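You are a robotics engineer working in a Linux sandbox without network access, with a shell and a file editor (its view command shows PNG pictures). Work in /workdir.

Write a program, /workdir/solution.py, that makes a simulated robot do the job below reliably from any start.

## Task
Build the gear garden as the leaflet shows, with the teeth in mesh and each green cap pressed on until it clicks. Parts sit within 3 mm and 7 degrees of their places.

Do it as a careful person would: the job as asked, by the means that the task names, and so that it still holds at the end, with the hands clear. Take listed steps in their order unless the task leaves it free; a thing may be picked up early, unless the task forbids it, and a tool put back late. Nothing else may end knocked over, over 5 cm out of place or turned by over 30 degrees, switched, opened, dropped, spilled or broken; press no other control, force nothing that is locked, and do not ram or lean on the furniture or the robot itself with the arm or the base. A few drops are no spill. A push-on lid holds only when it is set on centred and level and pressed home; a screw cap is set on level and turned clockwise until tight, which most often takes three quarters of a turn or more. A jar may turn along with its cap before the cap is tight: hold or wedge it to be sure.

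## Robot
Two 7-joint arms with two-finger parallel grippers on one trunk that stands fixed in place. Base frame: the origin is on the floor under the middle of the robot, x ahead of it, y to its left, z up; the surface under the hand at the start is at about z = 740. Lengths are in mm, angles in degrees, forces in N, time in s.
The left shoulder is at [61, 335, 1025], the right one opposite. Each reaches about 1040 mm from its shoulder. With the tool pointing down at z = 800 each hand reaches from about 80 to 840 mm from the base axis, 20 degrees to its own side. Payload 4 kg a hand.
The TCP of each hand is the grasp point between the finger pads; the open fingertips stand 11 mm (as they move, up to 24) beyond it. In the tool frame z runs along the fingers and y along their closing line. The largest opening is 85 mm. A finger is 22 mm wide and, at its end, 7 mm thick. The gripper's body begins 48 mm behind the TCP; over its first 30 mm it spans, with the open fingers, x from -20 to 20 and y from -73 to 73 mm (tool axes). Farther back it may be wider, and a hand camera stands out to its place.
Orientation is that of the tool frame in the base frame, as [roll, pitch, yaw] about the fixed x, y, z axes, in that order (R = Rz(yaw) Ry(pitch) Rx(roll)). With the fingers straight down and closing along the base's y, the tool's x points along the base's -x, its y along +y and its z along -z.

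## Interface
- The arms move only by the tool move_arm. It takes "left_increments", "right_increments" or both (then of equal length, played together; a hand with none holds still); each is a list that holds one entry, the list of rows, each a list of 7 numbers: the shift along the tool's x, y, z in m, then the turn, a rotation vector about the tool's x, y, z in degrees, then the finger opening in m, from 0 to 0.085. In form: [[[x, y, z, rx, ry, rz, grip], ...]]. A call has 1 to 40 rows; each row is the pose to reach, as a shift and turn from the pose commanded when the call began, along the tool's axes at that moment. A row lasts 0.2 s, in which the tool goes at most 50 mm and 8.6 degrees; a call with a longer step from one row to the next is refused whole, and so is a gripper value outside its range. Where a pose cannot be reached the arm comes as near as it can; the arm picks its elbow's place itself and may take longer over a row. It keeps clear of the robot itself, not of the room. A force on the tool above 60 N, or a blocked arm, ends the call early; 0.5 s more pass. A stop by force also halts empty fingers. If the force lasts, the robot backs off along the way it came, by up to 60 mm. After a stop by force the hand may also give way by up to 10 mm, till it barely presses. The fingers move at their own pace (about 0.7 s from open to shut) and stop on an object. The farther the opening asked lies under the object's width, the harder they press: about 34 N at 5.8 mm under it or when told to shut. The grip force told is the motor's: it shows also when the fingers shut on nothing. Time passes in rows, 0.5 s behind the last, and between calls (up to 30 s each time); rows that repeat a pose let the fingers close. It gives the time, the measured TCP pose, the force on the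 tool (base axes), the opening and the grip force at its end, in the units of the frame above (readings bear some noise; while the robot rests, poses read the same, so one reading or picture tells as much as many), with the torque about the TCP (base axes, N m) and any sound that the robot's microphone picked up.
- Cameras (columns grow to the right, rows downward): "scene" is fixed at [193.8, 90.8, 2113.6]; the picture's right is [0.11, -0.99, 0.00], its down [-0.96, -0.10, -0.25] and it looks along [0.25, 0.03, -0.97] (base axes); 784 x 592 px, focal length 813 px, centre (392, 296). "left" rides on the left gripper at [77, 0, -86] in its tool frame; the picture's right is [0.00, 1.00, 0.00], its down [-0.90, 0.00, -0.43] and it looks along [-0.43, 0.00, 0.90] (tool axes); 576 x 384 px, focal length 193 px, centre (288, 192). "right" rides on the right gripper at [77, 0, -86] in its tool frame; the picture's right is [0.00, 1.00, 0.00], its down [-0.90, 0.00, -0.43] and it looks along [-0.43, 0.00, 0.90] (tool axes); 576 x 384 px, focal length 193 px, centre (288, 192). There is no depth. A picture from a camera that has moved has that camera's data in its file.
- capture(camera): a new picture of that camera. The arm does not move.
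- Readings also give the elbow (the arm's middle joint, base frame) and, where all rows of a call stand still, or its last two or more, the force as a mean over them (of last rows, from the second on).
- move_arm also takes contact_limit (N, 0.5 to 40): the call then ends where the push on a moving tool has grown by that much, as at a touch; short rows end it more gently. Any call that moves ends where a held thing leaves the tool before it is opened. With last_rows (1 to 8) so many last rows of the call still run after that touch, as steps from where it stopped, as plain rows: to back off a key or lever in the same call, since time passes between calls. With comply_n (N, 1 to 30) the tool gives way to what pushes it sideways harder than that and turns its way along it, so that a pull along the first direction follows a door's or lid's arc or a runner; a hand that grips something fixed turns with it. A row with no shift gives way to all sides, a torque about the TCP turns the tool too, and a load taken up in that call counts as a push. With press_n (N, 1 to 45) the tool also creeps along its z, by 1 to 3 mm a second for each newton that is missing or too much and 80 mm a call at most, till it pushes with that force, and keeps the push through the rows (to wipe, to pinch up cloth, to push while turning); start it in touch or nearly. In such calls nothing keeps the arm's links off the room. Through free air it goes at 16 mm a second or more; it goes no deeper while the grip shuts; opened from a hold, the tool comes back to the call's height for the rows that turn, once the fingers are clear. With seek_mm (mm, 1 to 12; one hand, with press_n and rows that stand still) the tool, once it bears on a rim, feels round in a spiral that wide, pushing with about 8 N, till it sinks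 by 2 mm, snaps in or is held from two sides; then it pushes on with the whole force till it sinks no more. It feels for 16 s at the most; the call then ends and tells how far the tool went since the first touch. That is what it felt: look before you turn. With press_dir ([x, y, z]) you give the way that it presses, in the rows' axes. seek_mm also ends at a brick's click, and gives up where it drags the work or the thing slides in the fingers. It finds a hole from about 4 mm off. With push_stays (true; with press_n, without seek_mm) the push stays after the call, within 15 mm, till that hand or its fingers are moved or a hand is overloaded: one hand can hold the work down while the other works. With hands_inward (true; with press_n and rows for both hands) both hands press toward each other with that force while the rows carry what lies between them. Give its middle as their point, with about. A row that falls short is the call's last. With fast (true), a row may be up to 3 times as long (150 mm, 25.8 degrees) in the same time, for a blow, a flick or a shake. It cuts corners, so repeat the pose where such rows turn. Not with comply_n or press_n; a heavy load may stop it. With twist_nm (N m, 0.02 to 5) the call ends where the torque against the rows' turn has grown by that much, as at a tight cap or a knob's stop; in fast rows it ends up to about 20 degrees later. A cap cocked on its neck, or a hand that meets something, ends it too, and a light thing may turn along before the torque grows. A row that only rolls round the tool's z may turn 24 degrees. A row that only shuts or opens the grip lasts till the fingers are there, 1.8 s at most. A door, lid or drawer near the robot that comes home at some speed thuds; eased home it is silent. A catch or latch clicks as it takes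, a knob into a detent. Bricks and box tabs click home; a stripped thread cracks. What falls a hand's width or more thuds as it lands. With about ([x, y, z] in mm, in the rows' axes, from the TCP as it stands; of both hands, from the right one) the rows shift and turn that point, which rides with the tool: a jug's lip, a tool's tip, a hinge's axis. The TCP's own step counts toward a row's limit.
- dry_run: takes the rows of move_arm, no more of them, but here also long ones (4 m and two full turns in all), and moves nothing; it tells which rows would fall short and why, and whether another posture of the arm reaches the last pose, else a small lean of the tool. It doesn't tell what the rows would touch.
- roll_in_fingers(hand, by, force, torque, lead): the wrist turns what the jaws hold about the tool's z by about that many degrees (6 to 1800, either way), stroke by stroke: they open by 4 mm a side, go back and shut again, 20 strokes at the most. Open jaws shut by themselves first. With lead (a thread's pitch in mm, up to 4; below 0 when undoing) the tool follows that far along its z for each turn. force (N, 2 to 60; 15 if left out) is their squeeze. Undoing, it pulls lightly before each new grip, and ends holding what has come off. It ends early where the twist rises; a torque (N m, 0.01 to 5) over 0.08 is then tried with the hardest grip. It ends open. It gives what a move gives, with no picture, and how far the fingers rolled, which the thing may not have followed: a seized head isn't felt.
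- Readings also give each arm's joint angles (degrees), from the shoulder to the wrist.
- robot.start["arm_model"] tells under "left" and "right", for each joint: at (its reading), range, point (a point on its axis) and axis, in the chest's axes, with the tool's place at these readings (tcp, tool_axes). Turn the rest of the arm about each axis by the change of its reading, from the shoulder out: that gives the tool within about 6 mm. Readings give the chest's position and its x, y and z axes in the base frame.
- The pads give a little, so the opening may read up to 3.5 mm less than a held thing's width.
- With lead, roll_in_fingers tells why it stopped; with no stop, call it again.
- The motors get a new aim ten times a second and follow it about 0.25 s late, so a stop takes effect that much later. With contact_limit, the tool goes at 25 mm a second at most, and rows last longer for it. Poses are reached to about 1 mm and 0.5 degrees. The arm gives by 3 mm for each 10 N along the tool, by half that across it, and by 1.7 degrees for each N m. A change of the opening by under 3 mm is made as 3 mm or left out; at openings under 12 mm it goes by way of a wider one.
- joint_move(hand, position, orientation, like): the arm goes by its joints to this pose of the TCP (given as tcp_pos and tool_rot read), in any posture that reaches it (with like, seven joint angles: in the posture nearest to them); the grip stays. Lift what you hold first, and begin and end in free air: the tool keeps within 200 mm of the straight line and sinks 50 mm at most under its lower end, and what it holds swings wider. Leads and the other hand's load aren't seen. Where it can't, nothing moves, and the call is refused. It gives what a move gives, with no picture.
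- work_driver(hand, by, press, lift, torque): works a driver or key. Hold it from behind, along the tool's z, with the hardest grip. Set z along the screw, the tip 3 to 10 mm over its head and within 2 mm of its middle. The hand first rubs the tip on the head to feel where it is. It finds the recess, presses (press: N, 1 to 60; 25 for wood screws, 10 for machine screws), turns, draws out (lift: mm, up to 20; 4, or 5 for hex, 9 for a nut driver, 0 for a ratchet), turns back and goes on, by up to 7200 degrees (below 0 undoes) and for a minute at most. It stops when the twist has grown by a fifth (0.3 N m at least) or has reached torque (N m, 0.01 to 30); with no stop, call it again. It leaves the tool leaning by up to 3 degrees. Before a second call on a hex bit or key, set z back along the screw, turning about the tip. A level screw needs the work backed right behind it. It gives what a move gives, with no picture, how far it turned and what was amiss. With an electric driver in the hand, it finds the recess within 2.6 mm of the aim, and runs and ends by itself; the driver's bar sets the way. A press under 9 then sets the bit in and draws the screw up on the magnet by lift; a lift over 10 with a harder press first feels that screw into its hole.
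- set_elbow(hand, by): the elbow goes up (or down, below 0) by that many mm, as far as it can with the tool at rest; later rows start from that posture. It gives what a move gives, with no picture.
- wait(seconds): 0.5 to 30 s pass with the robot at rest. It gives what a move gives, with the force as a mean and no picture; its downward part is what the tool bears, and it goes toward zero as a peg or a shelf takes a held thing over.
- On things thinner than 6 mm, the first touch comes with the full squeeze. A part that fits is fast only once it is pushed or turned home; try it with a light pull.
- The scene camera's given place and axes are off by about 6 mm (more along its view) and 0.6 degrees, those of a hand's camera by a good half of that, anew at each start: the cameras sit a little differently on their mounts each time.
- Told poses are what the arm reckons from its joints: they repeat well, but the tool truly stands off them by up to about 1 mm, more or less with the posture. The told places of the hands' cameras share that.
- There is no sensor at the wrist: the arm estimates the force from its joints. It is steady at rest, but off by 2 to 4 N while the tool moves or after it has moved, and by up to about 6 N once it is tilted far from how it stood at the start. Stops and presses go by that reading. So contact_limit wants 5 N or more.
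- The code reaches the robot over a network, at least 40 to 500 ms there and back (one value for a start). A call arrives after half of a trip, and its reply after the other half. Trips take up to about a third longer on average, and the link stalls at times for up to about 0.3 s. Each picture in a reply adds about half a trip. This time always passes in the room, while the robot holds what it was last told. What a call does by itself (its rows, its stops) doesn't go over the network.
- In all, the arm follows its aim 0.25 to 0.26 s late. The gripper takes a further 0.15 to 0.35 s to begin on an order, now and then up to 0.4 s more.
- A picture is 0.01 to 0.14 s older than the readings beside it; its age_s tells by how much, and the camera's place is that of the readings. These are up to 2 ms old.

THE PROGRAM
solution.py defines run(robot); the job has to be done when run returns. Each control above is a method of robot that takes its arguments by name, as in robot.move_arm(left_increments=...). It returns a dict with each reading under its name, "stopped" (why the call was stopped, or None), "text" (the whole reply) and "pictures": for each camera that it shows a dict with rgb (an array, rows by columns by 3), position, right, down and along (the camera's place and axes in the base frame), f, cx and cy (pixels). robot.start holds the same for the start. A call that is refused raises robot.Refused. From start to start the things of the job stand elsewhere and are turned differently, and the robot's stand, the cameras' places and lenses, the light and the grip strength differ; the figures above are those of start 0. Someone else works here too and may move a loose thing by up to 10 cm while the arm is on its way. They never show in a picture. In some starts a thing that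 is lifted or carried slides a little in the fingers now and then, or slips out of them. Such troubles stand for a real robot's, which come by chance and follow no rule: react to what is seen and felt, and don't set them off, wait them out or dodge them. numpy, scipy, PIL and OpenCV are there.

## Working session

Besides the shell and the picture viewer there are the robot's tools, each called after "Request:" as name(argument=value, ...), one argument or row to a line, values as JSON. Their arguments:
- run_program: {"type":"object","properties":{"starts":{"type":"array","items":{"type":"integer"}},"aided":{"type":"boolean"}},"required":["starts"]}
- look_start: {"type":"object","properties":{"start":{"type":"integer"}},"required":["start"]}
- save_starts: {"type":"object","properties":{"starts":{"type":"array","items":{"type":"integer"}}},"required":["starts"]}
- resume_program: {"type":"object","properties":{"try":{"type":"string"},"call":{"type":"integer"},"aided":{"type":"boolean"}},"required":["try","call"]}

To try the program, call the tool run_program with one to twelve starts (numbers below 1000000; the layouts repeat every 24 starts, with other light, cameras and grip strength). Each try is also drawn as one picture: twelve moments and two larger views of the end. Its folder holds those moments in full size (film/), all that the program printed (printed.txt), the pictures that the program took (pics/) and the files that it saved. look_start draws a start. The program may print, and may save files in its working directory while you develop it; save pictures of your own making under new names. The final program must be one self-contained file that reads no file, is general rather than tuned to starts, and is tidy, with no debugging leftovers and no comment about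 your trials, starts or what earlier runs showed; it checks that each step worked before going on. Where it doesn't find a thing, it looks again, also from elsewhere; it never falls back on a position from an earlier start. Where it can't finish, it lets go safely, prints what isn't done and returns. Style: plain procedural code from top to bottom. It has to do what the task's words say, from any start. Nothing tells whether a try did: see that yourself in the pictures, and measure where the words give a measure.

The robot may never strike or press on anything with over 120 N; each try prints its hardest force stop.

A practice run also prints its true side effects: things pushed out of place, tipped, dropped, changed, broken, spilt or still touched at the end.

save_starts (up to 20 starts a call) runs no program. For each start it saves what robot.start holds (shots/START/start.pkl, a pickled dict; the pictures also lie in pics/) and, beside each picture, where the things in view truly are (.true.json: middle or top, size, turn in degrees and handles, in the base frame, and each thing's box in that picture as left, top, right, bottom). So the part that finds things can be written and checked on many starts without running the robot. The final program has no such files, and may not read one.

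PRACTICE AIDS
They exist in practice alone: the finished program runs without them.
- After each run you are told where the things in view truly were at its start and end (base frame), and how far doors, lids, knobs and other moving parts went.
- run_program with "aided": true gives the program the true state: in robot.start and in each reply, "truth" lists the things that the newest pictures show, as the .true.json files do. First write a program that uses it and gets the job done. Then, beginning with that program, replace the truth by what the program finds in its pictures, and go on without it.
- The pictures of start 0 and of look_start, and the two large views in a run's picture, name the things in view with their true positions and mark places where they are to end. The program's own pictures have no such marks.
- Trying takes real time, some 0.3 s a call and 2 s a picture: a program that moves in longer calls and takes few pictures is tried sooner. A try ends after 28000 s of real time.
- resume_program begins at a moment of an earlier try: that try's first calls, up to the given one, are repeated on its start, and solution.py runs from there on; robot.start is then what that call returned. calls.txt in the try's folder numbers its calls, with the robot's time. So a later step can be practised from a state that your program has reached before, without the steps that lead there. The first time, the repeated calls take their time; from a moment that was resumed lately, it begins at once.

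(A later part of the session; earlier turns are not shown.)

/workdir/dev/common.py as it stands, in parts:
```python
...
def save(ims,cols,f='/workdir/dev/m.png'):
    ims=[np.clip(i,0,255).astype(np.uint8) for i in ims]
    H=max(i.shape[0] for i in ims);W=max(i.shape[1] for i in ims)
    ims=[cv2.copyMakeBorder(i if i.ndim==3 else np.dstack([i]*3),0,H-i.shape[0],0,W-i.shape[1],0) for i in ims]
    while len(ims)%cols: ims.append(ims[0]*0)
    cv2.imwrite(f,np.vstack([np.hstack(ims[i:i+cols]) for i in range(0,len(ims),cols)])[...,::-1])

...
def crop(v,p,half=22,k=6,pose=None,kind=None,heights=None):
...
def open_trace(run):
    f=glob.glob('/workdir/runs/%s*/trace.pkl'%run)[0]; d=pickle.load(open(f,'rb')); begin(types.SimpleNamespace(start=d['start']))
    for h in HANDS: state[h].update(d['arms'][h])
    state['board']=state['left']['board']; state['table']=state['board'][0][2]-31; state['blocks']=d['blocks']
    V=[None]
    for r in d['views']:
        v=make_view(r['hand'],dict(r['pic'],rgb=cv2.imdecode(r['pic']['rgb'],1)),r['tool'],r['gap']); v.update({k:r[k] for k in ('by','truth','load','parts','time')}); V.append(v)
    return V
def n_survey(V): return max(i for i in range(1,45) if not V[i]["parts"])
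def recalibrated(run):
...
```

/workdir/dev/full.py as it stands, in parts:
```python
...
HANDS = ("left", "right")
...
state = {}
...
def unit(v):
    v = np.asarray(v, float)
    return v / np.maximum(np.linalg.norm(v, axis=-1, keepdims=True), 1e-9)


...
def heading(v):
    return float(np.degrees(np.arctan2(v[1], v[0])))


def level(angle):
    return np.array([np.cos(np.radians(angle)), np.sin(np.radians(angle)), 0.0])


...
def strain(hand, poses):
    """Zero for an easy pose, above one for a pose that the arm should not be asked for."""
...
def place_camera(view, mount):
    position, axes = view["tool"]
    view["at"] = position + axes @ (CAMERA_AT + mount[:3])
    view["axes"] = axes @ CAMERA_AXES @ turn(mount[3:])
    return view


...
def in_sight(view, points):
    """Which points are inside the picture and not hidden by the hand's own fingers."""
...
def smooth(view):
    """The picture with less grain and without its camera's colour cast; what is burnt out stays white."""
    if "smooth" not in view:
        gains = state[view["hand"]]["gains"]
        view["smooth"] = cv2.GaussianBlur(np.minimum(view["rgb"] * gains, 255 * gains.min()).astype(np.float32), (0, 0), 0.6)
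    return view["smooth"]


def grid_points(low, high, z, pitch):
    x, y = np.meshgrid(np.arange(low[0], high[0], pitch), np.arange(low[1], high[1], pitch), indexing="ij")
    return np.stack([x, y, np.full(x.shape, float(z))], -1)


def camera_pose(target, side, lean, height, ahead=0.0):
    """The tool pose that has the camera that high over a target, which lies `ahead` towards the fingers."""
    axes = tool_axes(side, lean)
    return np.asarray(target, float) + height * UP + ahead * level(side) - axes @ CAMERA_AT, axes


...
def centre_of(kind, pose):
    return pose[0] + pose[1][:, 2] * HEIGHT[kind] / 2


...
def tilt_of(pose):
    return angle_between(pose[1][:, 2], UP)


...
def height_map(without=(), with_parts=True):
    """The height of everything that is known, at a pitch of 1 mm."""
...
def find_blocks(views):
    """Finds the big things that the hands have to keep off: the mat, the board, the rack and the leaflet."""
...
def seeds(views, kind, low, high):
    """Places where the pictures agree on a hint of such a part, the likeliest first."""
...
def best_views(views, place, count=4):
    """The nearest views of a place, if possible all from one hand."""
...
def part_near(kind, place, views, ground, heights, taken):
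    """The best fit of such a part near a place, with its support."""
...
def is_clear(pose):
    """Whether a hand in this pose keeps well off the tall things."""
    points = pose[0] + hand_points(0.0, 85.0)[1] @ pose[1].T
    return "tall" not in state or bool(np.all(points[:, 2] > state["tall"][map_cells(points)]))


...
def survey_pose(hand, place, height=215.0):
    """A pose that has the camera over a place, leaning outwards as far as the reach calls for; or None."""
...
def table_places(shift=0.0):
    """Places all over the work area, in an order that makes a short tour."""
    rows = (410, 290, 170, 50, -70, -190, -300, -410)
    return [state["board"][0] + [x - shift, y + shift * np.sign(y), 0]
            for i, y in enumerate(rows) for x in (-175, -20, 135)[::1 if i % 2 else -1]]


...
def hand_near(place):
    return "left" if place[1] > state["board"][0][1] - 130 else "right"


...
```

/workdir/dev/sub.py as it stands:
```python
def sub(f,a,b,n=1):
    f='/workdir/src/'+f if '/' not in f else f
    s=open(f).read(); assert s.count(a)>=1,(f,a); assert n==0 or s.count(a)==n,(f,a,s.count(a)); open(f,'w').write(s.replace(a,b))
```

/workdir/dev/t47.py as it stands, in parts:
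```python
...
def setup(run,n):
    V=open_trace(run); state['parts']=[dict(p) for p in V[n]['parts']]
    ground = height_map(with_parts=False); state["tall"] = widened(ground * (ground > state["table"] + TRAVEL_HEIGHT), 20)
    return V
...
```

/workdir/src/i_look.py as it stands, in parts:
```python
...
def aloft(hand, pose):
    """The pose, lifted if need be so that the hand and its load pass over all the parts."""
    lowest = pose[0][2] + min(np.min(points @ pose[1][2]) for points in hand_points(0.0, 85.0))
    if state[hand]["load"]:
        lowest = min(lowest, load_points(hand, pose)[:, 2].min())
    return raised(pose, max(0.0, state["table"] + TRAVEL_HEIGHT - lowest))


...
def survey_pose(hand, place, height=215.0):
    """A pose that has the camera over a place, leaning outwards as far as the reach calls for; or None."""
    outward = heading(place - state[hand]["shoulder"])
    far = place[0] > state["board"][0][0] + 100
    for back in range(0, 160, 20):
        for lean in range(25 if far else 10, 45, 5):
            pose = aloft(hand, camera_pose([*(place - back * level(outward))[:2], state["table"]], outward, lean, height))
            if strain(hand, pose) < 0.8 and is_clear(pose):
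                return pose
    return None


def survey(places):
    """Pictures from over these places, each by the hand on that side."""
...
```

```bash
cd /workdir/dev && rm -f m.png; cat > t70.py <<'E'
from common import *
ims=[]
for run,items in (('031_start74',[('orange',(395,235,752)),('axle',(453,-121,765)),('axle',(510,-182,763)),('axle',(492,-103,774))]),('031_start83',[('pink',(380,391,752))]),('031_start80',[('axle',(523,-97,781)),('axle',(450,-48,765))])):
    V,old=recalibrated(run); n=n_survey(V); views=[]
    for h in HANDS: views+=[v for v in V[2:n+1] if v['hand']==h][8:]
    find_blocks([V[1]]+views); ground=height_map(with_parts=False)
    for k,c in items:
        c=np.array(c,float); vs=best_views(views,c)
        S=seeds(views,k,np.array([250,-400]),np.array([900,700])); d=np.linalg.norm((S-c)[:,:2],axis=1)
        s,p=part_near(k,c,views,ground,ground,[])
        print(run,k,c,len(vs),'seed rank',d.argmin() if len(d) else None,'of',len(d),'%.0f'%d.min() if len(d) else None,'sup %.2f'%s,p and (centre_of(k,p),tilt_of(p)))
        row=[crop(dict(v,rgb=smooth(v)),c,half=45,k=2) for v in vs]; ims+=(row+[row[0]*0]*4)[:4]
save(ims,8)
E
timeout 500 python t70.py; grep -n "pink" ../runs/031_start83/log.txt | head -20 | cut -c1-200
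```

```text
031_start74 orange [395. 235. 752.] 1 seed rank 3 of 4 2 sup 0.55 (array([400.31, 234.52, 757.56]), 0.0)
031_start74 axle [ 453. -121.  765.] 4 seed rank 6 of 45 8 sup 0.33 (array([ 453.15, -121.02,  768.74]), 0.0)
031_start74 axle [ 510. -182.  763.] 4 seed rank 14 of 45 14 sup 0.57 (array([ 509.47, -181.54,  763.24]), 64.05954149157898)
031_start74 axle [ 492. -103.  774.] 4 seed rank 1 of 45 2 sup 0.56 (array([ 492.16, -103.06,  775.46]), 0.0)
031_start83 pink [380. 391. 752.] 0 seed rank 0 of 4 2 sup 0.00 None
22:  113  259 find_parts 20 views, to #37 missing {'pink': 1}
24:  148  282 find_parts 2 views, to #39 missing {'pink': 1}
25:  193  326 find_parts 20 views, to #59 missing {'pink': 1}
26:  236  370   found 0.44 pink [380.1 390.4 751.4] t0 h8 err [ 0.1 -0.6 -0.6] t0 yaw 0.4
28:  246  377    refit #79 True 0.48 pink [379.5 390.7 751.2] t0 h8 err [-0.5 -0.3 -0.8] t0 yaw 0.1
143:  672  827    refit #163 True 0.52 pink [379.3 390.4 750.9] t0 h8 err [-0.7 -0.6 -1.1] t0 yaw 0.4
145:  672  828 PLAN pink left cost 5.3 pick [402.8 366.4 766.5] lean 5^ side 134 open 31.0 | place [556.9  65.7 802.3] lean 5^ side -7 5  w 21.0
147:  689  844    in hand #165 18.1 pink [545.2  67.1 839.4] t0 h-133 err [ 0.2  0.1 -1.6] t0 yaw -0.6 | moved [0. 0. 0.] [0. 0. 0.] 
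156:  716  915    in hand #167 18.1 pink [544.1  67.  839. ] t0 h-133 err [ 1.1  0.  -7. ] t12 yaw 0.9 | moved [0. 0. 0.] [0. 0. 0.] 
158:  718  918    in hand #168 18.1 pink [589.   62.1 839.9] t0 h-133 err [ 1.   0.1 -6.1] t12 yaw 0.3 | moved [0. 0. 0.] [0. 0. 0.] AGAIN
166:  742  988 TROUBLE in put_on_seat the pink gear would not go on its seat
169:  793 1044    refit #182 True 0.48 pink [378.7 390.6 750.9] t0 h8 err [-0.3 -0.4 -1.1] t0 yaw 0.3
171:  793 1045 PLAN pink left cost 6.9 pick [394.3 420.3 766.5] lean 5^ side -118 open 31.0 | place [556.9  65.8 802.3] lean 5^ side -7 5  w 21.0
173:  810 1060    in hand #184 20.7 pink [544.3  67.5 839.3] t2 h119 err [-0.7  0.5 -1.7] t0 yaw -0.0 | moved [ 0.  -0.4  0.8] [0.  2.  0.2] 
176:  825 1079    refit #187 True 0.48 pink [588.6  62.8 785.8] t0 h119 err [-0.4  0.8 -1.2] t0 yaw -0.1Traceback (most recent call last):
  File "/workdir/dev/t70.py", line 12, in <module>
    row=[crop(dict(v,rgb=smooth(v)),c,half=45,k=2) for v in vs]; ims+=(row+[row[0]*0]*4)[:4]
                                                                            ~~~^^^
IndexError: list index out of range
```

View /workdir/dev/m.png

```text
The path /workdir/dev/m.png does not exist. Please provide a valid path.
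```

```bash
cd /workdir/dev && rm -f m.png; cat t19.py | head -40; cat > t71.py <<'E'
from t47 import *
import full
V=setup('031_start83',40); proto=V[12]
ims=[]
for dy in (0,100):
  b0=state['board']; state['board']=(b0[0]+[0,dy,0],b0[1]); tall=state['tall']; state['tall']=np.roll(tall,dy,1)
  for shift in (0,50):
    P=grid_points((250,-400),(900,800),755,4.); cnt=np.zeros(P.shape[:2]); n=0
    for place in table_places(shift):
        h=hand_near(place); pose=survey_pose(h,place)
        if pose:
            n+=1; v=place_camera(dict(proto,tool=pose),np.zeros(6))
            cnt+=ndimage.minimum_filter(in_sight(v,P),5)&(np.linalg.norm((P-v['at'])[...,:2],axis=-1)<v['at'][2]-740)
    im=np.array([[0,0,0],[255,0,0],[255,200,0],[0,200,0],[0,120,255]])[np.minimum(cnt,4).astype(int)]
    for x in range(300,900,100): im[(x-250)//4,::3]=255
    for y in range(-400,800,100): im[::3,(y+400)//4]=255
    ims.append(cv2.resize(im[::-1,::-1].astype(np.uint8),None,fx=2,fy=2,interpolation=0)); print(dy,shift,n)
  state['board']=b0; state['tall']=tall
save(ims,2)
E
timeout 300 python t71.py; sed -n 143,176p ../runs/031_start83/log.txt | cut -c1-200
```

```text
from common import *
import sys
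def world(s,d=[]):
    if not d: d.append(pickle.load(open(datasets()[10],'rb'))['start'])
    begin(types.SimpleNamespace(start=d[0])); T=truth_of(s)
    dy=[t for t in T if kind_of(t)=='daisy'][0]['centre'][1]+95
    B=(np.array([595,165+dy,771.]),np.eye(3)); state.update(board=B,table=740.)
    for h in HANDS: state[h]['board']=B
    def r(x0,x1,y0,y1,z): return (np.array([[x0,y0+dy],[x1,y0+dy],[x1,y1+dy],[x0,y1+dy]],float),z)
    state['blocks']=[r(515,675,25,305,771),r(469,891,-195,525,749),r(505,589,-163,-33,770),*[r(831+h*.268,1099,-49,377,769+h) for h in range(0,260,20)],r(100,1099,-650,-315,800),r(100,1099,645,800,800)]
    ground = height_map(with_parts=False); state["tall"] = widened(ground * (ground > state["table"] + TRAVEL_HEIGHT), 20)
    for t in T:
        k=kind_of(t); c=np.array(t['centre'],float); R=turn(UP*t['yaw'])
        if k=='red': c[2]-=9
        if t['tilt']>5:
            if k in PROFILE: R=turn(UP*(t['yaw']+HEAD))@turn([0,t['tilt'],0])
            else: R=turn([0,-t['tilt'],0] if c[0]<500 else [-t['tilt'],0,0])@R
        state['parts'].append(dict(kind=k,pose=pose_about(k,c,R),hole=None))
HEAD=float(sys.argv[1]) if len(sys.argv)>1 else 0
def show(p):
    R=p['pick']['pose'][1]; Q=p['place']['pose'][1]
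    f=lambda R:'%d%s'%(angle_between(R[:,2],-UP),'^' if R[2,0]>.05 else 'v' if R[2,0]<-.05 else '')
    return '%s%.1f:%s>%s%s%s'%(p['hand'][0],p['cost'],f(R),f(Q),'' if p['goal']['holes'] else '(spot)','C'*p['clearing'])
def play(verbose):
    out=[]
    for kind in BUILDING_ORDER:
        loose=sorted([p for p in state['parts'] if p['kind']==kind and p['hole'] is None],key=lambda p:-tilt_of(p['pose']))
        if not loose: continue
        part=loose[0]; txt=kind[:3]+('[t%d]'%tilt_of(part['pose']) if tilt_of(part['pose'])>5 else '')
        for stage in range(4):
            p=plan_for(part,False)
            if not p: txt+=' NONE'; state['parts']=[q for q in state['parts'] if q is not part]; break
            txt+=' '+show(p); state['busy']=p['hand']
            part['pose']=compose(p['place']['pose'],invert(p['grasp']))
            if tilt_of(part['pose'])<30 and kind=='cap': part['pose']=(part['pose'][0]-[0,0,2.7*(not p['goal']['holes'])],np.eye(3))
            if p['goal']['holes']:
                part['hole']=p['goal']['holes'][p['place']['target']]; txt+='@%d'%part['hole']; break
        if 't' in txt[3:5] or 'spot' in txt or 'NONE' in txt or p['cost']>7 or verbose: out.append(txt)
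    return ' | '.join(out)
if __name__=='__main__':
0 0 20
0 50 18
100 0 20
100 50 18
  672  827    refit #163 True 0.52 pink [379.3 390.4 750.9] t0 h8 err [-0.7 -0.6 -1.1] t0 yaw 0.4
  672  827 find_parts 2 views, to #163 missing {}
  672  828 PLAN pink left cost 5.3 pick [402.8 366.4 766.5] lean 5^ side 134 open 31.0 | place [556.9  65.7 802.3] lean 5^ side -7 5  w 21.0
  683  835    grip 15.0 -> 18.1 9.4
  689  844    in hand #165 18.1 pink [545.2  67.1 839.4] t0 h-133 err [ 0.2  0.1 -1.6] t0 yaw -0.6 | moved [0. 0. 0.] [0. 0. 0.] 
  689  844    seat 5 offset [-1.5  0.6 -0. ]
  696  856    lower short 11.9 xy [-0.1  0.3] F [-1.7  0.9  3.5]
  698  864    lower short 11.6 xy [-0.7 -0.6] F [-0.8  0.8  3.9]
  701  871    lower short 11.7 xy [ 0.2 -0.4] F [-0.7  1.4  3.4]
  703  879    lower short 11.7 xy [-0.2 -0.1] F [-2.   1.4  2.2]
  706  889    lower short 11.6 xy [0.1 0.5] F [-2.3  0.9  2.4]
  710  899    lower short 11.4 xy [ 0.  -0.6] F [-2.4  1.5  2.4]
  714  910    lower short 11.2 xy [-0. -0.] F [-2.1  1.5  2.9]
  716  915    in hand #167 18.1 pink [544.1  67.  839. ] t0 h-133 err [ 1.1  0.  -7. ] t12 yaw 0.9 | moved [0. 0. 0.] [0. 0. 0.] 
  716  915    seat 5 offset [-1.2  0.8 -0. ]
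  718  918    in hand #168 18.1 pink [589.   62.1 839.9] t0 h-133 err [ 1.   0.1 -6.1] t12 yaw 0.3 | moved [0. 0. 0.] [0. 0. 0.] AGAIN
  723  926    lower short 10.0 xy [-1.  -0.5] F [-2.2  0.2  2.8]
  725  934    lower short 10.4 xy [0.1 0.2] F [-2.6  1.1  3.1]
  728  943    lower short 9.3 xy [-0.4 -0.8] F [-3.6  2.5  2.9]
  730  952    lower short 8.8 xy [0.1 0.4] F [-2.7  0.   2.6]
  734  964    lower short 8.6 xy [-0.1  0.4] F [-0.6  0.3  2.2]
  738  976    lower short 8.4 xy [ 0.  -0.2] F [-1.5  2.4  2.8]
  742  988    lower short 7.7 xy [0.1 0.1] F [-0.8  1.4  2.6]
  742  988 TROUBLE in put_on_seat the pink gear would not go on its seat
  756 1008    lower short 0.6 xy [-0.1  0.4] F [-1.8  0.3  1.6]
  788 1039 inspected
  793 1044    refit #182 True 0.48 pink [378.7 390.6 750.9] t0 h8 err [-0.3 -0.4 -1.1] t0 yaw 0.3
  793 1044 find_parts 2 views, to #182 missing {}
  793 1045 PLAN pink left cost 6.9 pick [394.3 420.3 766.5] lean 5^ side -118 open 31.0 | place [556.9  65.8 802.3] lean 5^ side -7 5  w 21.0
  804 1053    grip 15.0 -> 20.7 18.8
  810 1060    in hand #184 20.7 pink [544.3  67.5 839.3] t2 h119 err [-0.7  0.5 -1.7] t0 yaw -0.0 | moved [ 0.  -0.4  0.8] [0.  2.  0.2] 
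  810 1060    seat 5 offset [-1.2  0.7 -0. ]
  818 1072    lower short -0.7 xy [-0.   0.2] F [0.5 1.6 1.4]
  825 1079    refit #187 True 0.48 pink [588.6  62.8 785.8] t0 h119 err [-0.4  0.8 -1.2] t0 yaw -0.1
```

View /workdir/dev/m.png

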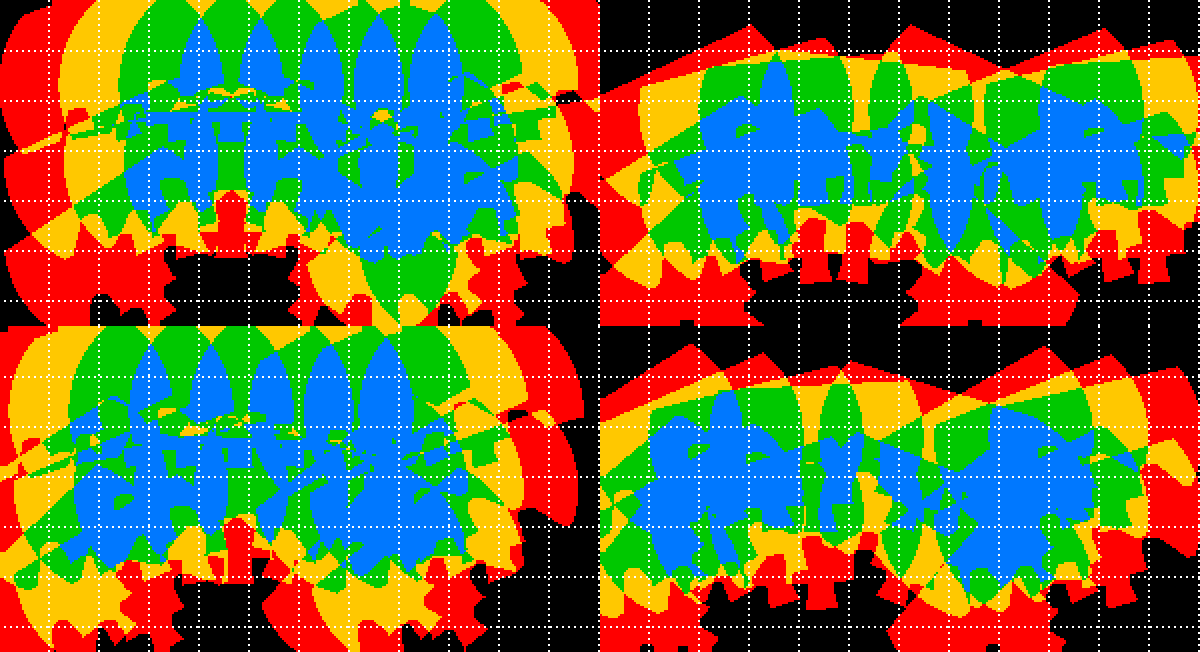

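```bash
cd /workdir/dev && rm -f m.png; python - <<'E'
from sub import sub
sub('i_look.py','''    """A pose that has the camera over a place, leaning outwards as far as the reach calls for; or None."""
    outward = heading(place - state[hand]["shoulder"])
    far = place[0] > state["board"][0][0] + 100
    for back in range(0, 160, 20):
        for lean in range(25 if far else 10, 45, 5):
            pose = aloft(hand, camera_pose([*(place - back * level(outward))[:2], state["table"]], outward, lean, height))
            if strain(hand, pose) < 0.8 and is_clear(pose):
                return pose
    return None
''','''    """A pose that has the camera over a place, leaning outwards as far as the reach calls for; or None.

    Near the shoulder the hand is turned sideways, so that it does not hide what lies under the arm."""
    line = (place - state[hand]["shoulder"]) * [1, 1, 0]
    near, far = np.linalg.norm(line) < 450, place[0] > state["board"][0][0] + 100
    for shift, lean in product(range(0, 160, 20), range(25 if far else 10, 45, 5)):
        spot = place + (shift if near else -shift) * unit(line)
        pose = aloft(hand, camera_pose([*spot[:2], state["table"]], heading(line) - 80 * near * state[hand]["side"], lean, height))
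        if strain(hand, pose) < 0.8 and is_clear(pose):
            return pose
    return None
''')
E
timeout 300 python t71.py; mv m.png m1.png; cat > t72.py <<'E'
from common import *
V=open_trace('031_start83'); ims=[]
for n in (164,165,166,167,183,184,185):
    v=V[n]; c=v['tool'][0]+v['tool'][1]@[-15,0,20]
    ims.append(crop(v,c,half=55,k=3))
save(ims,4)
a=cv2.imread('m.png'); b=cv2.imread('m1.png'); save([a[...,::-1],b[...,::-1]],1)
E
timeout 100 python t72.py
```

```text
0 0 24
0 50 24
100 0 24
100 50 24
```

View /workdir/dev/m.png

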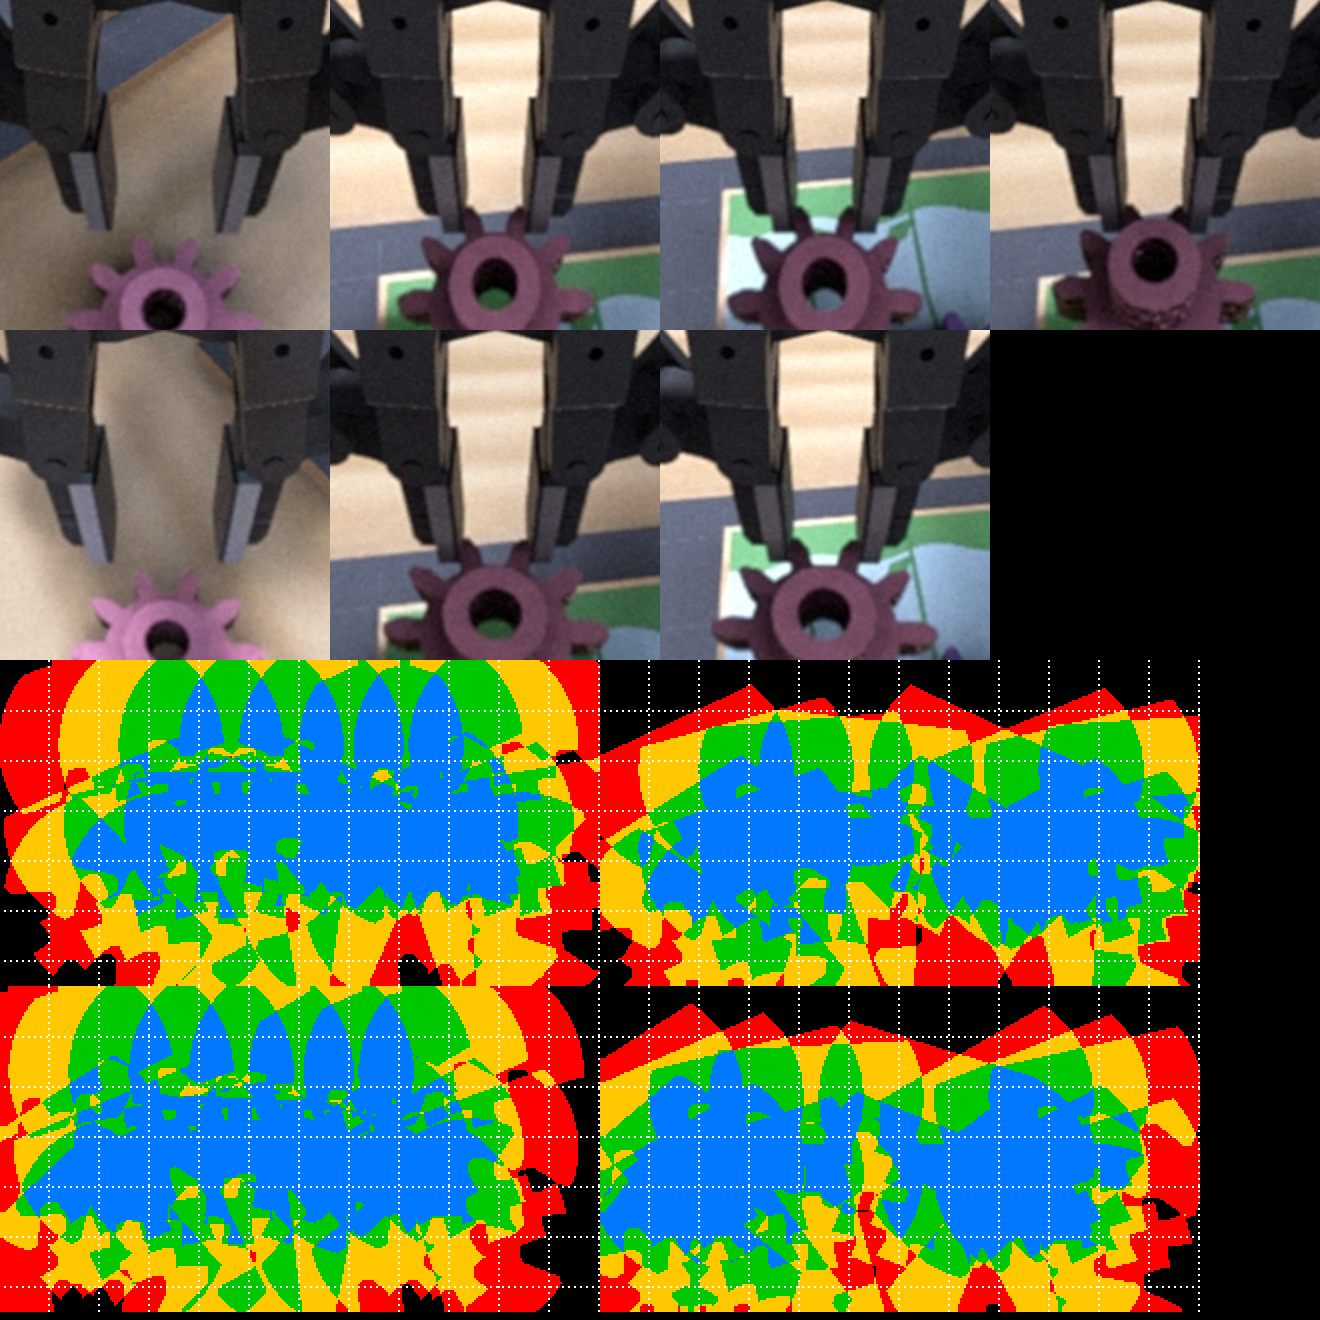

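```bash
cd /workdir && ls && cat mk.sh && wc -l src/*.py && ./mk.sh dev/trace.py && wc -l solution.py
```

```text
dev
mk.sh
pics
runs
shots
solution.py
src
src_031
src_hub
start0
#!/bin/sh
cd /workdir; cat src/*.py $1 > solution.py; python -m py_compile solution.py && rm -rf __pycache__
   155 src/a_head.py
   195 src/b_motion.py
    85 src/c_camera.py
   113 src/d_board.py
   158 src/e_shapes.py
    72 src/f_fit.py
   280 src/g_find.py
   322 src/h_plan.py
   355 src/i_look.py
   384 src/j_work.py
  2119 total
2196 solution.py
```

```bash
cd /workdir && cat src/a_head.py src/b_motion.py src/c_camera.py
```

```text
"""Builds the gear garden: six axles, six gears in mesh, the daisy and six caps.

Lengths are in mm and angles in degrees. A pose is a pair (position, rotation matrix).
A part's own frame has its origin in the middle of its foot and z along its axis.
"""
from collections import Counter
from functools import cache
from itertools import product

import cv2
import numpy as np
from scipy import ndimage
from scipy.optimize import least_squares
from scipy.spatial.transform import Rotation

HANDS = ("left", "right")
UP = np.array([0.0, 0.0, 1.0])

# The robot.
UPPER_ARM, FOREARM, WRIST_TO_TCP = 420.7, 314.5, 309.0
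CAMERA_AT = np.array([77.0, 0.0, -86.0])
CAMERA_AXES = np.array([[0.0, -0.9027, -0.4303], [1.0, 0.0, 0.0], [0.0, -0.4303, 0.9027]])
TOOL_DOWN = np.diag([-1.0, 1.0, -1.0])
# How far the arm's aim sinks under the tool for each newton that it presses with.
ARM_GIVE = 0.7
# Three edges of an open finger's pad that the hand camera sees against the background (tool axes).
PAD_EDGES = np.array([[[9.3, 43.8, 10], [9.3, 47.5, 10]], [[8, 42.36, 10], [-6, 42.36, 10]],
                      [[-10.5, 42.63, 5], [-10.5, 42.63, -20]]])
# A finger as three blocks: half width, thickness, and from how far behind its tip to how far.
FINGER_BLOCKS = ((11, 8, 0, 10), (12, 13, 10, 24), (14, 18, 24, 37))
# Corners of the boxes round the gripper's body, its base, the camera and the wrist (tool axes).
HAND_BOXES = (((-20, -73, -78), (20, 73, -48)), ((-38, -38, -130), (38, 38, -78)), ((-50, -30, -130), (70, 30, -90)),
              ((68, -16, -124), (104, 16, -79)), ((-48, -45, -165), (70, 45, -130)), ((-48, -48, -300), (48, 48, -165)))

# The kit. Holes are given from the board's middle; x runs from the grass to the sky.
BOARD_SIZE, GRASS_LENGTH = (160.0, 280.0), 272.0
BOARD_HEIGHT, MAT_HEIGHT, RACK_HEIGHT = 22.0, 9.0, 21.0
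HOLES = np.array([[-10.0, 103.05], [28.95, 70.1], [13.1, 26.9], [42.65, -8.3], [21.15, -54.45], [-5.1, -103.75]])
HOLE_RADIUS = 4.0
LEAFLET_HEIGHT, LEAFLET_LEAN = 260.0, 15.0
GEAR_ON_HOLE = ("red", "yellow", "blue", "orange", "purple", "pink")
TEETH = dict(red=12, yellow=8, blue=10, orange=8, purple=12, pink=10, daisy=8)
MODULE, GEAR_BODY, HUB_RADIUS, BORE_RADIUS = 5.0, 12.0, 12.0, 6.0
TOOTH_FLANK = np.array([[-6.0, 2.9], [-3.0, 3.45], [0.0, 3.2], [2.0, 2.4], [4.0, 1.3]])
KNOB_AT, KNOB_RADIUS, KNOB_TOP = 20.0, 4.5, 42.0
PETAL_AT, PETAL_RADIUS = 15.2, 7.45
PEG_LENGTH, COLLAR_RADIUS, COLLAR_TOP, SHAFT_TOP = 13.0, 10.0, 17.0, 42.0
HEIGHT = dict(axle=50.0, cap=17.0, daisy=8.0, red=24.0, yellow=24.0, blue=16.0, orange=24.0, purple=24.0, pink=24.0)
# Radius and height along the outside of the turned parts, from the middle of the foot to the middle of the top.
PROFILE = dict(
    axle=np.array([[0, 0], [3.2, 0], [3.9, 0.8], [3.9, PEG_LENGTH], [COLLAR_RADIUS, PEG_LENGTH],
                   [COLLAR_RADIUS, COLLAR_TOP], [5.9, COLLAR_TOP], [5.9, 40.5], [4.5, SHAFT_TOP], [3, SHAFT_TOP],
                   [3, 49], [2, 50], [0, 50]]),
    cap=np.array([[0, 0], [10, 0], [10, 13], [9.3, 15], [7.5, 16.2], [0, 17]]))
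PAINT = dict(axle=(180, 145, 110), cap=(80, 150, 102), daisy=(232, 236, 240), red=(190, 72, 70), yellow=(218, 183, 65),
             blue=(67, 117, 197), orange=(243, 149, 76), purple=(113, 81, 166), pink=(233, 157, 192), mat=(78, 83, 94))
BUILDING_ORDER = ("axle",) * 6 + ("blue", "yellow", "red", "orange", "purple", "pink", "daisy") + ("cap",) * 6
SEAT_LEVEL = dict(axle=-PEG_LENGTH, daisy=20.0, cap=30.5, **dict.fromkeys(GEAR_ON_HOLE, 4.0))
# How a part is held: its width there, the opening to ask for, and the stretch of its axis that the pads may cover.
HOLD = dict(dict.fromkeys(GEAR_ON_HOLE, (21.0, 15.0, 2.5, 12.0)), daisy=(40.8, 37.5, 0.0, 8.0),
            axle=(11.8, 0.0, 19.5, 41.0), cap=(20.0, 0.0, 0.5, 13.5))
# A gear may crack if squeezed across, so it is pinched by two teeth, with the pads this far from its axis.
PINCH_AT = dict(red=26.3, yellow=14.3, blue=20.5, orange=14.3, purple=26.3, pink=20.5)
MOST_LEAN = dict(dict.fromkeys(TEETH, 45.0), axle=72.0, cap=56.0)
LYING_TILT = dict(axle=100.0, cap=90.0)
SELF_RIGHTING_TILT = 16.0
# The share of a part's outline that the pictures have to show for it to count as seen.
ENOUGH = dict(dict.fromkeys(GEAR_ON_HOLE, 0.35), daisy=0.45, cap=0.45, axle=0.35)
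# How far over its seat a part stops at the least when it misses.
LEAST_MISS = dict(dict.fromkeys(GEAR_ON_HOLE, 10.0), axle=PEG_LENGTH, daisy=8.0, cap=6.5)
# What to try after a miss: shifts along and across the finger pads or, on a neighbour's teeth, turns in teeth.
SHIFTS = ((1.5, 0), (-1.5, 0), (0.75, 1.3), (-0.75, -1.3), (0.75, -1.3), (-0.75, 1.3), (3, 0), (-3, 0),
          (4.5, 0), (-4.5, 0), (2.25, 1.3), (-2.25, -1.3), (2.25, -1.3), (-2.25, 1.3), (0, 2.6), (0, -2.6))
TOOTH_TURNS = (0.12, -0.12, 0.25, -0.25, 0.38, -0.38)
TOUCH = 5.5
MOST_TRIES = 12
PRESSING_FORCES = (10.0, 16.0, 22.0, 28.0, 34.0, 40.0, 45.0)
NAMES = dict({name: name + " gear" for name in GEAR_ON_HOLE}, axle="axle", cap="cap", daisy="daisy")

# Camera side, lean and camera height for the pictures that set a hand camera right.
CALIBRATION_POSES = ((0, 10, 190), (65, 0, 165), (125, 0, 165), (60, 25, 175), (0, -15, 150), (-60, 25, 175),
                     (-65, 0, 165), (-125, 0, 165))
TABLE_HEIGHT, TRAVEL_HEIGHT, WORK_AREA_HALF_WIDTH = 740.0, 88.0, 480.0
MAP_CORNER, MAP_SIZE = np.array([100.0, -700.0]), (1000, 1600)

state = {}


class Trouble(Exception):
    """A step went wrong; the hands have to be freed and the scene looked at again."""


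SETBACKS = (Trouble, ValueError, LookupError, StopIteration, cv2.error)


# ---------------------------------------------------------------- geometry

def unit(v):
    v = np.asarray(v, float)
    return v / np.maximum(np.linalg.norm(v, axis=-1, keepdims=True), 1e-9)


def turn(vector):
    return Rotation.from_rotvec(np.asarray(vector, float), degrees=True).as_matrix()


def turn_vector(matrix):
    return Rotation.from_matrix(matrix).as_rotvec(degrees=True)


def wrap(angle, period=360.0):
    return (angle + period / 2) % period - period / 2


def heading(v):
    return float(np.degrees(np.arctan2(v[1], v[0])))


def level(angle):
    return np.array([np.cos(np.radians(angle)), np.sin(np.radians(angle)), 0.0])


def angle_between(a, b):
    return float(np.degrees(np.arccos(np.clip(np.dot(unit(a), unit(b)), -1, 1))))


def swing(a, b):
    """The shortest rotation vector that takes direction a to direction b."""
    axis = np.cross(a, b)
    if np.linalg.norm(axis) < 1e-9:
        axis = np.cross(a, [0.36, 0.48, 0.8])
    return unit(axis) * angle_between(a, b)


def compose(a, b):
    return a[0] + a[1] @ b[0], a[1] @ b[1]


def invert(a):
    return -a[1].T @ a[0], a[1].T


def raised(pose, by):
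    return pose[0] + by * UP, pose[1]


def tool_axes(side, lean=0.0):
    """Tool axes with the camera towards that heading; a positive lean lifts the camera."""
    return turn(UP * (side - 180)) @ turn([0, lean, 0]) @ TOOL_DOWN


def camera_side(axes):
    return heading(np.cross(UP, axes[:, 1]))


# ---------------------------------------------------------------- arms

def tip_depth(gap):
    """How far the fingertips stand beyond the TCP at that opening."""
    return float(np.interp(gap, [0, 12, 24, 40, 55, 70, 85], [24.2, 24.5, 24.2, 22.8, 20.0, 16.2, 11.1]))


def arm_lines(hand, poses):
    """The lines from the shoulder to the wrist and to the elbow, for one pose or many, with the elbow up."""
    wrist = poses[0] - WRIST_TO_TCP * poses[1][..., 2] - state[hand]["shoulder"]
    along = unit(wrist)
    span = np.clip(np.linalg.norm(wrist, axis=-1, keepdims=True), 200.0, UPPER_ARM + FOREARM - 1)
    ahead = (UPPER_ARM ** 2 - FOREARM ** 2 + span ** 2) / (2 * span)
    return wrist, ahead * along + np.sqrt(UPPER_ARM ** 2 - ahead ** 2) * unit(UP - along[..., 2:] * along)


def with_offsets(hand, pose, offsets):
    """Where the tool gets from a pose if the arm's first six joints turn on by these small angles."""
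    wrist, elbow = arm_lines(hand, pose)
    hinge, forearm = np.cross(UP, wrist), wrist - elbow
    turns = unit([UP, hinge, elbow, hinge, forearm, np.cross(forearm, pose[1][:, 2])]) * offsets[:, None]
    levers = pose[0] - state[hand]["shoulder"] - np.array([0 * UP] * 3 + [elbow, wrist, wrist])
    return pose[0] + np.radians(np.cross(turns, levers).sum(0)), turn(turns.sum(0)) @ pose[1]


def told(hand):
    """The tool's pose as the arm reckons it from its joints."""
    reply = state["reply"]
    return (np.array(reply[hand + "_tcp_pos"], float),
            Rotation.from_euler("xyz", reply[hand + "_tool_rot"], degrees=True).as_matrix())


def measured(hand):
    return with_offsets(hand, told(hand), state[hand]["offsets"])


def gap_of(hand):
    return float(state["reply"][hand + "_finger_gap"])


def squeeze_of(hand):
    return float(state["reply"][hand + "_gripper_force"])


def begin(robot):
    state.clear()
    state.update(robot=robot, reply=robot.start, parts=[], lost_at=[], blocks=[], busy="left", heard="",
                 at_work=None, failures=[])
    for hand in HANDS:
        chest = np.array(robot.start["chest position"], float)
        state[hand] = dict(aim=told(hand), trust=1, grip=85.0, shunned=[], load=None, side=1.0 if hand == "left" else -1.0,
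                           mount=np.zeros(6), offsets=np.zeros(6), gains=np.ones(3),
                           shoulder=chest + robot.start["arm_model"][hand]["point"][1])


def posture(hand, poses):
    """Reach, wrist bend and wrist twist that the arm needs for one pose or many."""
    wrist, elbow = arm_lines(hand, poses)
    across, aside, ahead = (np.sum(unit(wrist - elbow) * axis, -1) for axis in np.moveaxis(poses[1], -1, 0))
    return np.linalg.norm(wrist, axis=-1), np.degrees(np.arccos(np.clip(ahead, -1, 1))), np.degrees(np.arctan2(-aside, across))


def strain(hand, poses):
    """Zero for an easy pose, above one for a pose that the arm should not be asked for."""
    reach, bend, twist = posture(hand, poses)
    other, wrist = HANDS[hand == "left"], poses[0] - WRIST_TO_TCP * poses[1][..., 2]
    from_hand = np.minimum(*(np.linalg.norm((point - rest_pose(other)[0])[..., :2], axis=-1) for point in (poses[0], wrist)))
    from_shoulder = np.linalg.norm(wrist - state[other]["shoulder"], axis=-1)
    return np.max([0 * reach, (reach - 690) / 32, (400 - reach) / 90, (bend - 95) / 17, (45 - bend) / 33,
                   (abs(twist) - 105) / 60, (300 - from_hand) / 80, (280 - from_shoulder) / 100], 0)


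def path_between(hand, start, twist, goal, step, turn_step):
    """Poses along a straight line; the tool turns the way round that the wrist allows."""
    tilts, yaws = [], []
    for pose in (start, goal):
        tilts.append(swing(-UP, pose[1][:, 2]))
        yaws.append(heading((turn(-tilts[-1]) @ pose[1])[:, 0]))
    shoulder = state[hand]["shoulder"]
    sweep = wrap(heading(goal[0] - shoulder) - heading(start[0] - shoulder))
    yaw = wrap(yaws[1] - yaws[0])
    if abs(yaw) > 25:
        expected = twist - posture(hand, goal)[2] + sweep
        yaw = expected + wrap(yaw - expected)
    tilt = tilts[1] - tilts[0]
    count = int(np.ceil(max(1e-3, np.linalg.norm(goal[0] - start[0]) / step,
                            np.hypot(np.linalg.norm(tilt), yaw) / turn_step)))
    poses = [(start[0] + t * (goal[0] - start[0]),
              turn(tilts[0] + t * tilt) @ turn(UP * (yaws[0] + t * yaw - 180)) @ TOOL_DOWN)
             for t in np.arange(1, count + 1) / count]
    return poses, twist + sweep - yaw


def path_through(hand, goals, step, turn_step):
    start = state[hand]["aim"]
    twist = state[hand]["side"] * state["reply"][hand + "_joint angles"][6]
    poses = []
    for goal in goals:
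        leg, twist = path_between(hand, start, twist, goal, step, turn_step)
        poses += leg
        start = goal
    return poses


def rows_for(hand, poses):
    """The poses as rows of move_arm; a turn goes on past half a circle instead of jumping back."""
    (origin, axes), *poses = (with_offsets(hand, pose, -state[hand]["offsets"]) for pose in [state[hand]["aim"], *poses])
    rows, before = [], np.zeros(3)
    for position, turned in poses:
        vector = turn_vector(axes.T @ turned)
        before = min(vector, vector - 360 * unit(vector), key=lambda option: np.linalg.norm(option - before))
        rows.append([float(v) for v in (*(axes.T @ (position - origin) / 1000), *before, state[hand]["grip"] / 1000)])
    return [rows]


def send(hand, poses, free, **options):
    """One call of move_arm, keeping track of the pose that the arm is aiming at."""
    arm = state[hand]
    try:
        reply = state["reply"] = state["robot"].move_arm(**{hand + "_increments": rows_for(hand, poses)}, **options)
    except state["robot"].Refused as refusal:
        raise Trouble("a move was refused: %s" % refusal)
    state["heard"] += " ".join(line for line in reply["text"].splitlines() if line.startswith("heard"))
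    aim, now = poses[-1], measured(hand)
    if reply["stopped"] or "press_n" in options or "comply_n" in options:
        arm["aim"], arm["trust"] = now, 0
    elif free and (arm["trust"] == 0 or np.linalg.norm(now[0] - aim[0]) < 2.5):
        arm["trust"] = min(arm["trust"] + 1, 3)
        share = 1 / arm["trust"]
        arm["aim"] = aim[0] + share * (now[0] - aim[0]), turn(share * turn_vector(now[1] @ aim[1].T)) @ aim[1]
    else:
        arm["aim"] = aim
    return reply


def move(hand, *goals, grip=None, step=45.0, turn_step=8.0):
    """Moves through free air and checks that the hand has arrived."""
    if grip is not None:
        state[hand]["grip"] = float(np.clip(grip, 0, 85))
    poses = path_through(hand, goals, step, turn_step) + [goals[-1]]
    for first in range(0, len(poses), 40):
        reply = send(hand, poses[first:first + 40], first + 40 >= len(poses))
        if reply["stopped"]:
            raise Trouble("the %s hand was stopped: %s" % (hand, reply["stopped"]))
    for _ in range(2):
        if np.linalg.norm(measured(hand)[0] - goals[-1][0]) < 2:
            return
        state[hand].update(aim=measured(hand), trust=0)
        send(hand, path_through(hand, goals[-1:], step, turn_step) + [goals[-1]], True)
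    if np.linalg.norm(measured(hand)[0] - goals[-1][0]) > 3:
        raise Trouble("the %s hand fell short of its goal" % hand)


def can_follow(hand, poses):
    """Asks the robot whether the arm could go through these poses."""
    poses = poses[::-int(np.ceil(len(poses) / 40))][::-1]
    try:
        reply = state["robot"].dry_run(**{hand + "_increments": rows_for(hand, poses)})
    except state["robot"].Refused:
        return False
    return "would fall short" not in reply["text"]


def lower(hand, pose, step=2.5, by_way_of=()):
    """Goes to a pose unless the hand touches something first. Gives how far above the pose it ended."""
    poses = path_through(hand, [*by_way_of, pose], step, 4.0) + [pose]
    for first in range(0, len(poses), 40):
        if send(hand, poses[first:first + 40], False, contact_limit=TOUCH)["stopped"]:
            break
    return measured(hand)[0][2] - pose[0][2]


def set_grip(hand, gap):
    state[hand]["grip"] = float(np.clip(gap, 0, 85))
    return send(hand, [state[hand]["aim"]] * 3, False)


def rest_pose(hand):
    return state[hand]["shoulder"] + [400, 155 * state[hand]["side"] + 30, -25], tool_axes(0)


def reset_posture(hand):
    """Takes an empty hand to its resting pose by the joints, so that the elbow ends up on top."""
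    position, axes = rest_pose(hand)
    angles = Rotation.from_matrix(axes).as_euler("xyz", degrees=True)
    try:
        state["reply"] = state["robot"].joint_move(
            hand=hand, position=[float(v) for v in position], orientation=[float(v) for v in angles],
            like=[0.0, 10.0, 0.0, 110.0, 0.0, 60.0, 0.0])
    except state["robot"].Refused:
        return False
    state[hand].update(aim=measured(hand), trust=0)
    return not state["reply"]["stopped"]


# ---------------------------------------------------------------- cameras

def place_camera(view, mount):
    position, axes = view["tool"]
    view["at"] = position + axes @ (CAMERA_AT + mount[:3])
    view["axes"] = axes @ CAMERA_AXES @ turn(mount[3:])
    return view


def placed(view, mount, offsets):
    """A copy of a view, placed as it would be with this camera mount and these joint offsets."""
    return place_camera(dict(view, tool=with_offsets(view["hand"], view["told"], offsets)), mount)


def make_view(hand, picture, pose, gap):
    view = dict(hand=hand, picture=picture, rgb=np.asarray(picture["rgb"], np.uint8), f=float(picture["f"]),
                centre=np.array([picture["cx"] - 0.5, picture["cy"] - 0.5]), told=pose, gap=gap)
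    return placed(view, state[hand]["mount"], state[hand]["offsets"])


def take_view(hand):
    picture = state["robot"].capture(camera=hand)["pictures"][hand]
    return make_view(hand, picture, told(hand), gap_of(hand))


def project(view, points):
    q = (points - view["at"]) @ view["axes"]
    return q[..., :2] / np.maximum(q[..., 2:], 1.0) * view["f"] + view["centre"]


def on_plane(view, pixels, z):
    """Where the rays through these pixels meet the level z."""
    flat = (np.asarray(pixels, float) - view["centre"]) / view["f"]
    rays = np.concatenate([flat, np.ones(flat.shape[:-1] + (1,))], -1) @ view["axes"].T
    return view["at"] + rays * ((z - view["at"][2]) / np.minimum(rays[..., 2:], -1e-3))


def sample(image, pixels):
    """The image at any array of pixel positions."""
    flat = np.asarray(pixels, np.float32).reshape(-1, 2)
    count = len(flat)
    flat = np.concatenate([flat, np.zeros((512 - count % 512, 2), np.float32)]).reshape(-1, 512, 2)
    values = cv2.remap(image, flat, None, cv2.INTER_LINEAR, borderMode=cv2.BORDER_REPLICATE)
    return values.reshape((-1,) + image.shape[2:])[:count].reshape(pixels.shape[:-1] + image.shape[2:])


def in_sight(view, points):
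    """Which points are inside the picture and not hidden by the hand's own fingers."""
    pixels = project(view, points)
    inside = np.all((pixels > 3) & (pixels < np.array(view["rgb"].shape[1::-1]) - 4), -1)
    position, axes = view["tool"]
    eye = (view["at"] - position) @ axes
    ray = (points - view["at"]) @ axes
    tip, half = tip_depth(view["gap"]), view["gap"] / 2
    with np.errstate(divide="ignore", invalid="ignore"):
        share = (14 - eye[0]) / ray[..., 0]
        between = abs(eye[1] + share * ray[..., 1]) < min(half - 0.6, 12)
        hidden = (share > 0) & (share < 1) & (eye[2] + share * ray[..., 2] < np.where(between, -42, tip - 37))
        for side in (-1, 1):
            near = (np.array([-12, side * (half - 0.6), tip - 40]) - eye) / ray
            far = (np.array([12.5, side * (half + 9), tip + 1.2]) - eye) / ray
            enter = np.minimum(near, far).max(-1)
            hidden |= (enter < np.maximum(near, far).min(-1)) & (enter > 0) & (enter < 1)
    return inside & ~hidden & ((points - view["at"]) @ view["axes"][:, 2] > 20)


def smooth(view):
    """The picture with less grain and without its camera's colour cast; what is burnt out stays white."""
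    if "smooth" not in view:
        gains = state[view["hand"]]["gains"]
        view["smooth"] = cv2.GaussianBlur(np.minimum(view["rgb"] * gains, 255 * gains.min()).astype(np.float32), (0, 0), 0.6)
    return view["smooth"]


def grid_points(low, high, z, pitch):
    x, y = np.meshgrid(np.arange(low[0], high[0], pitch), np.arange(low[1], high[1], pitch), indexing="ij")
    return np.stack([x, y, np.full(x.shape, float(z))], -1)


def camera_pose(target, side, lean, height, ahead=0.0):
    """The tool pose that has the camera that high over a target, which lies `ahead` towards the fingers."""
    axes = tool_axes(side, lean)
    return np.asarray(target, float) + height * UP + ahead * level(side) - axes @ CAMERA_AT, axes
```

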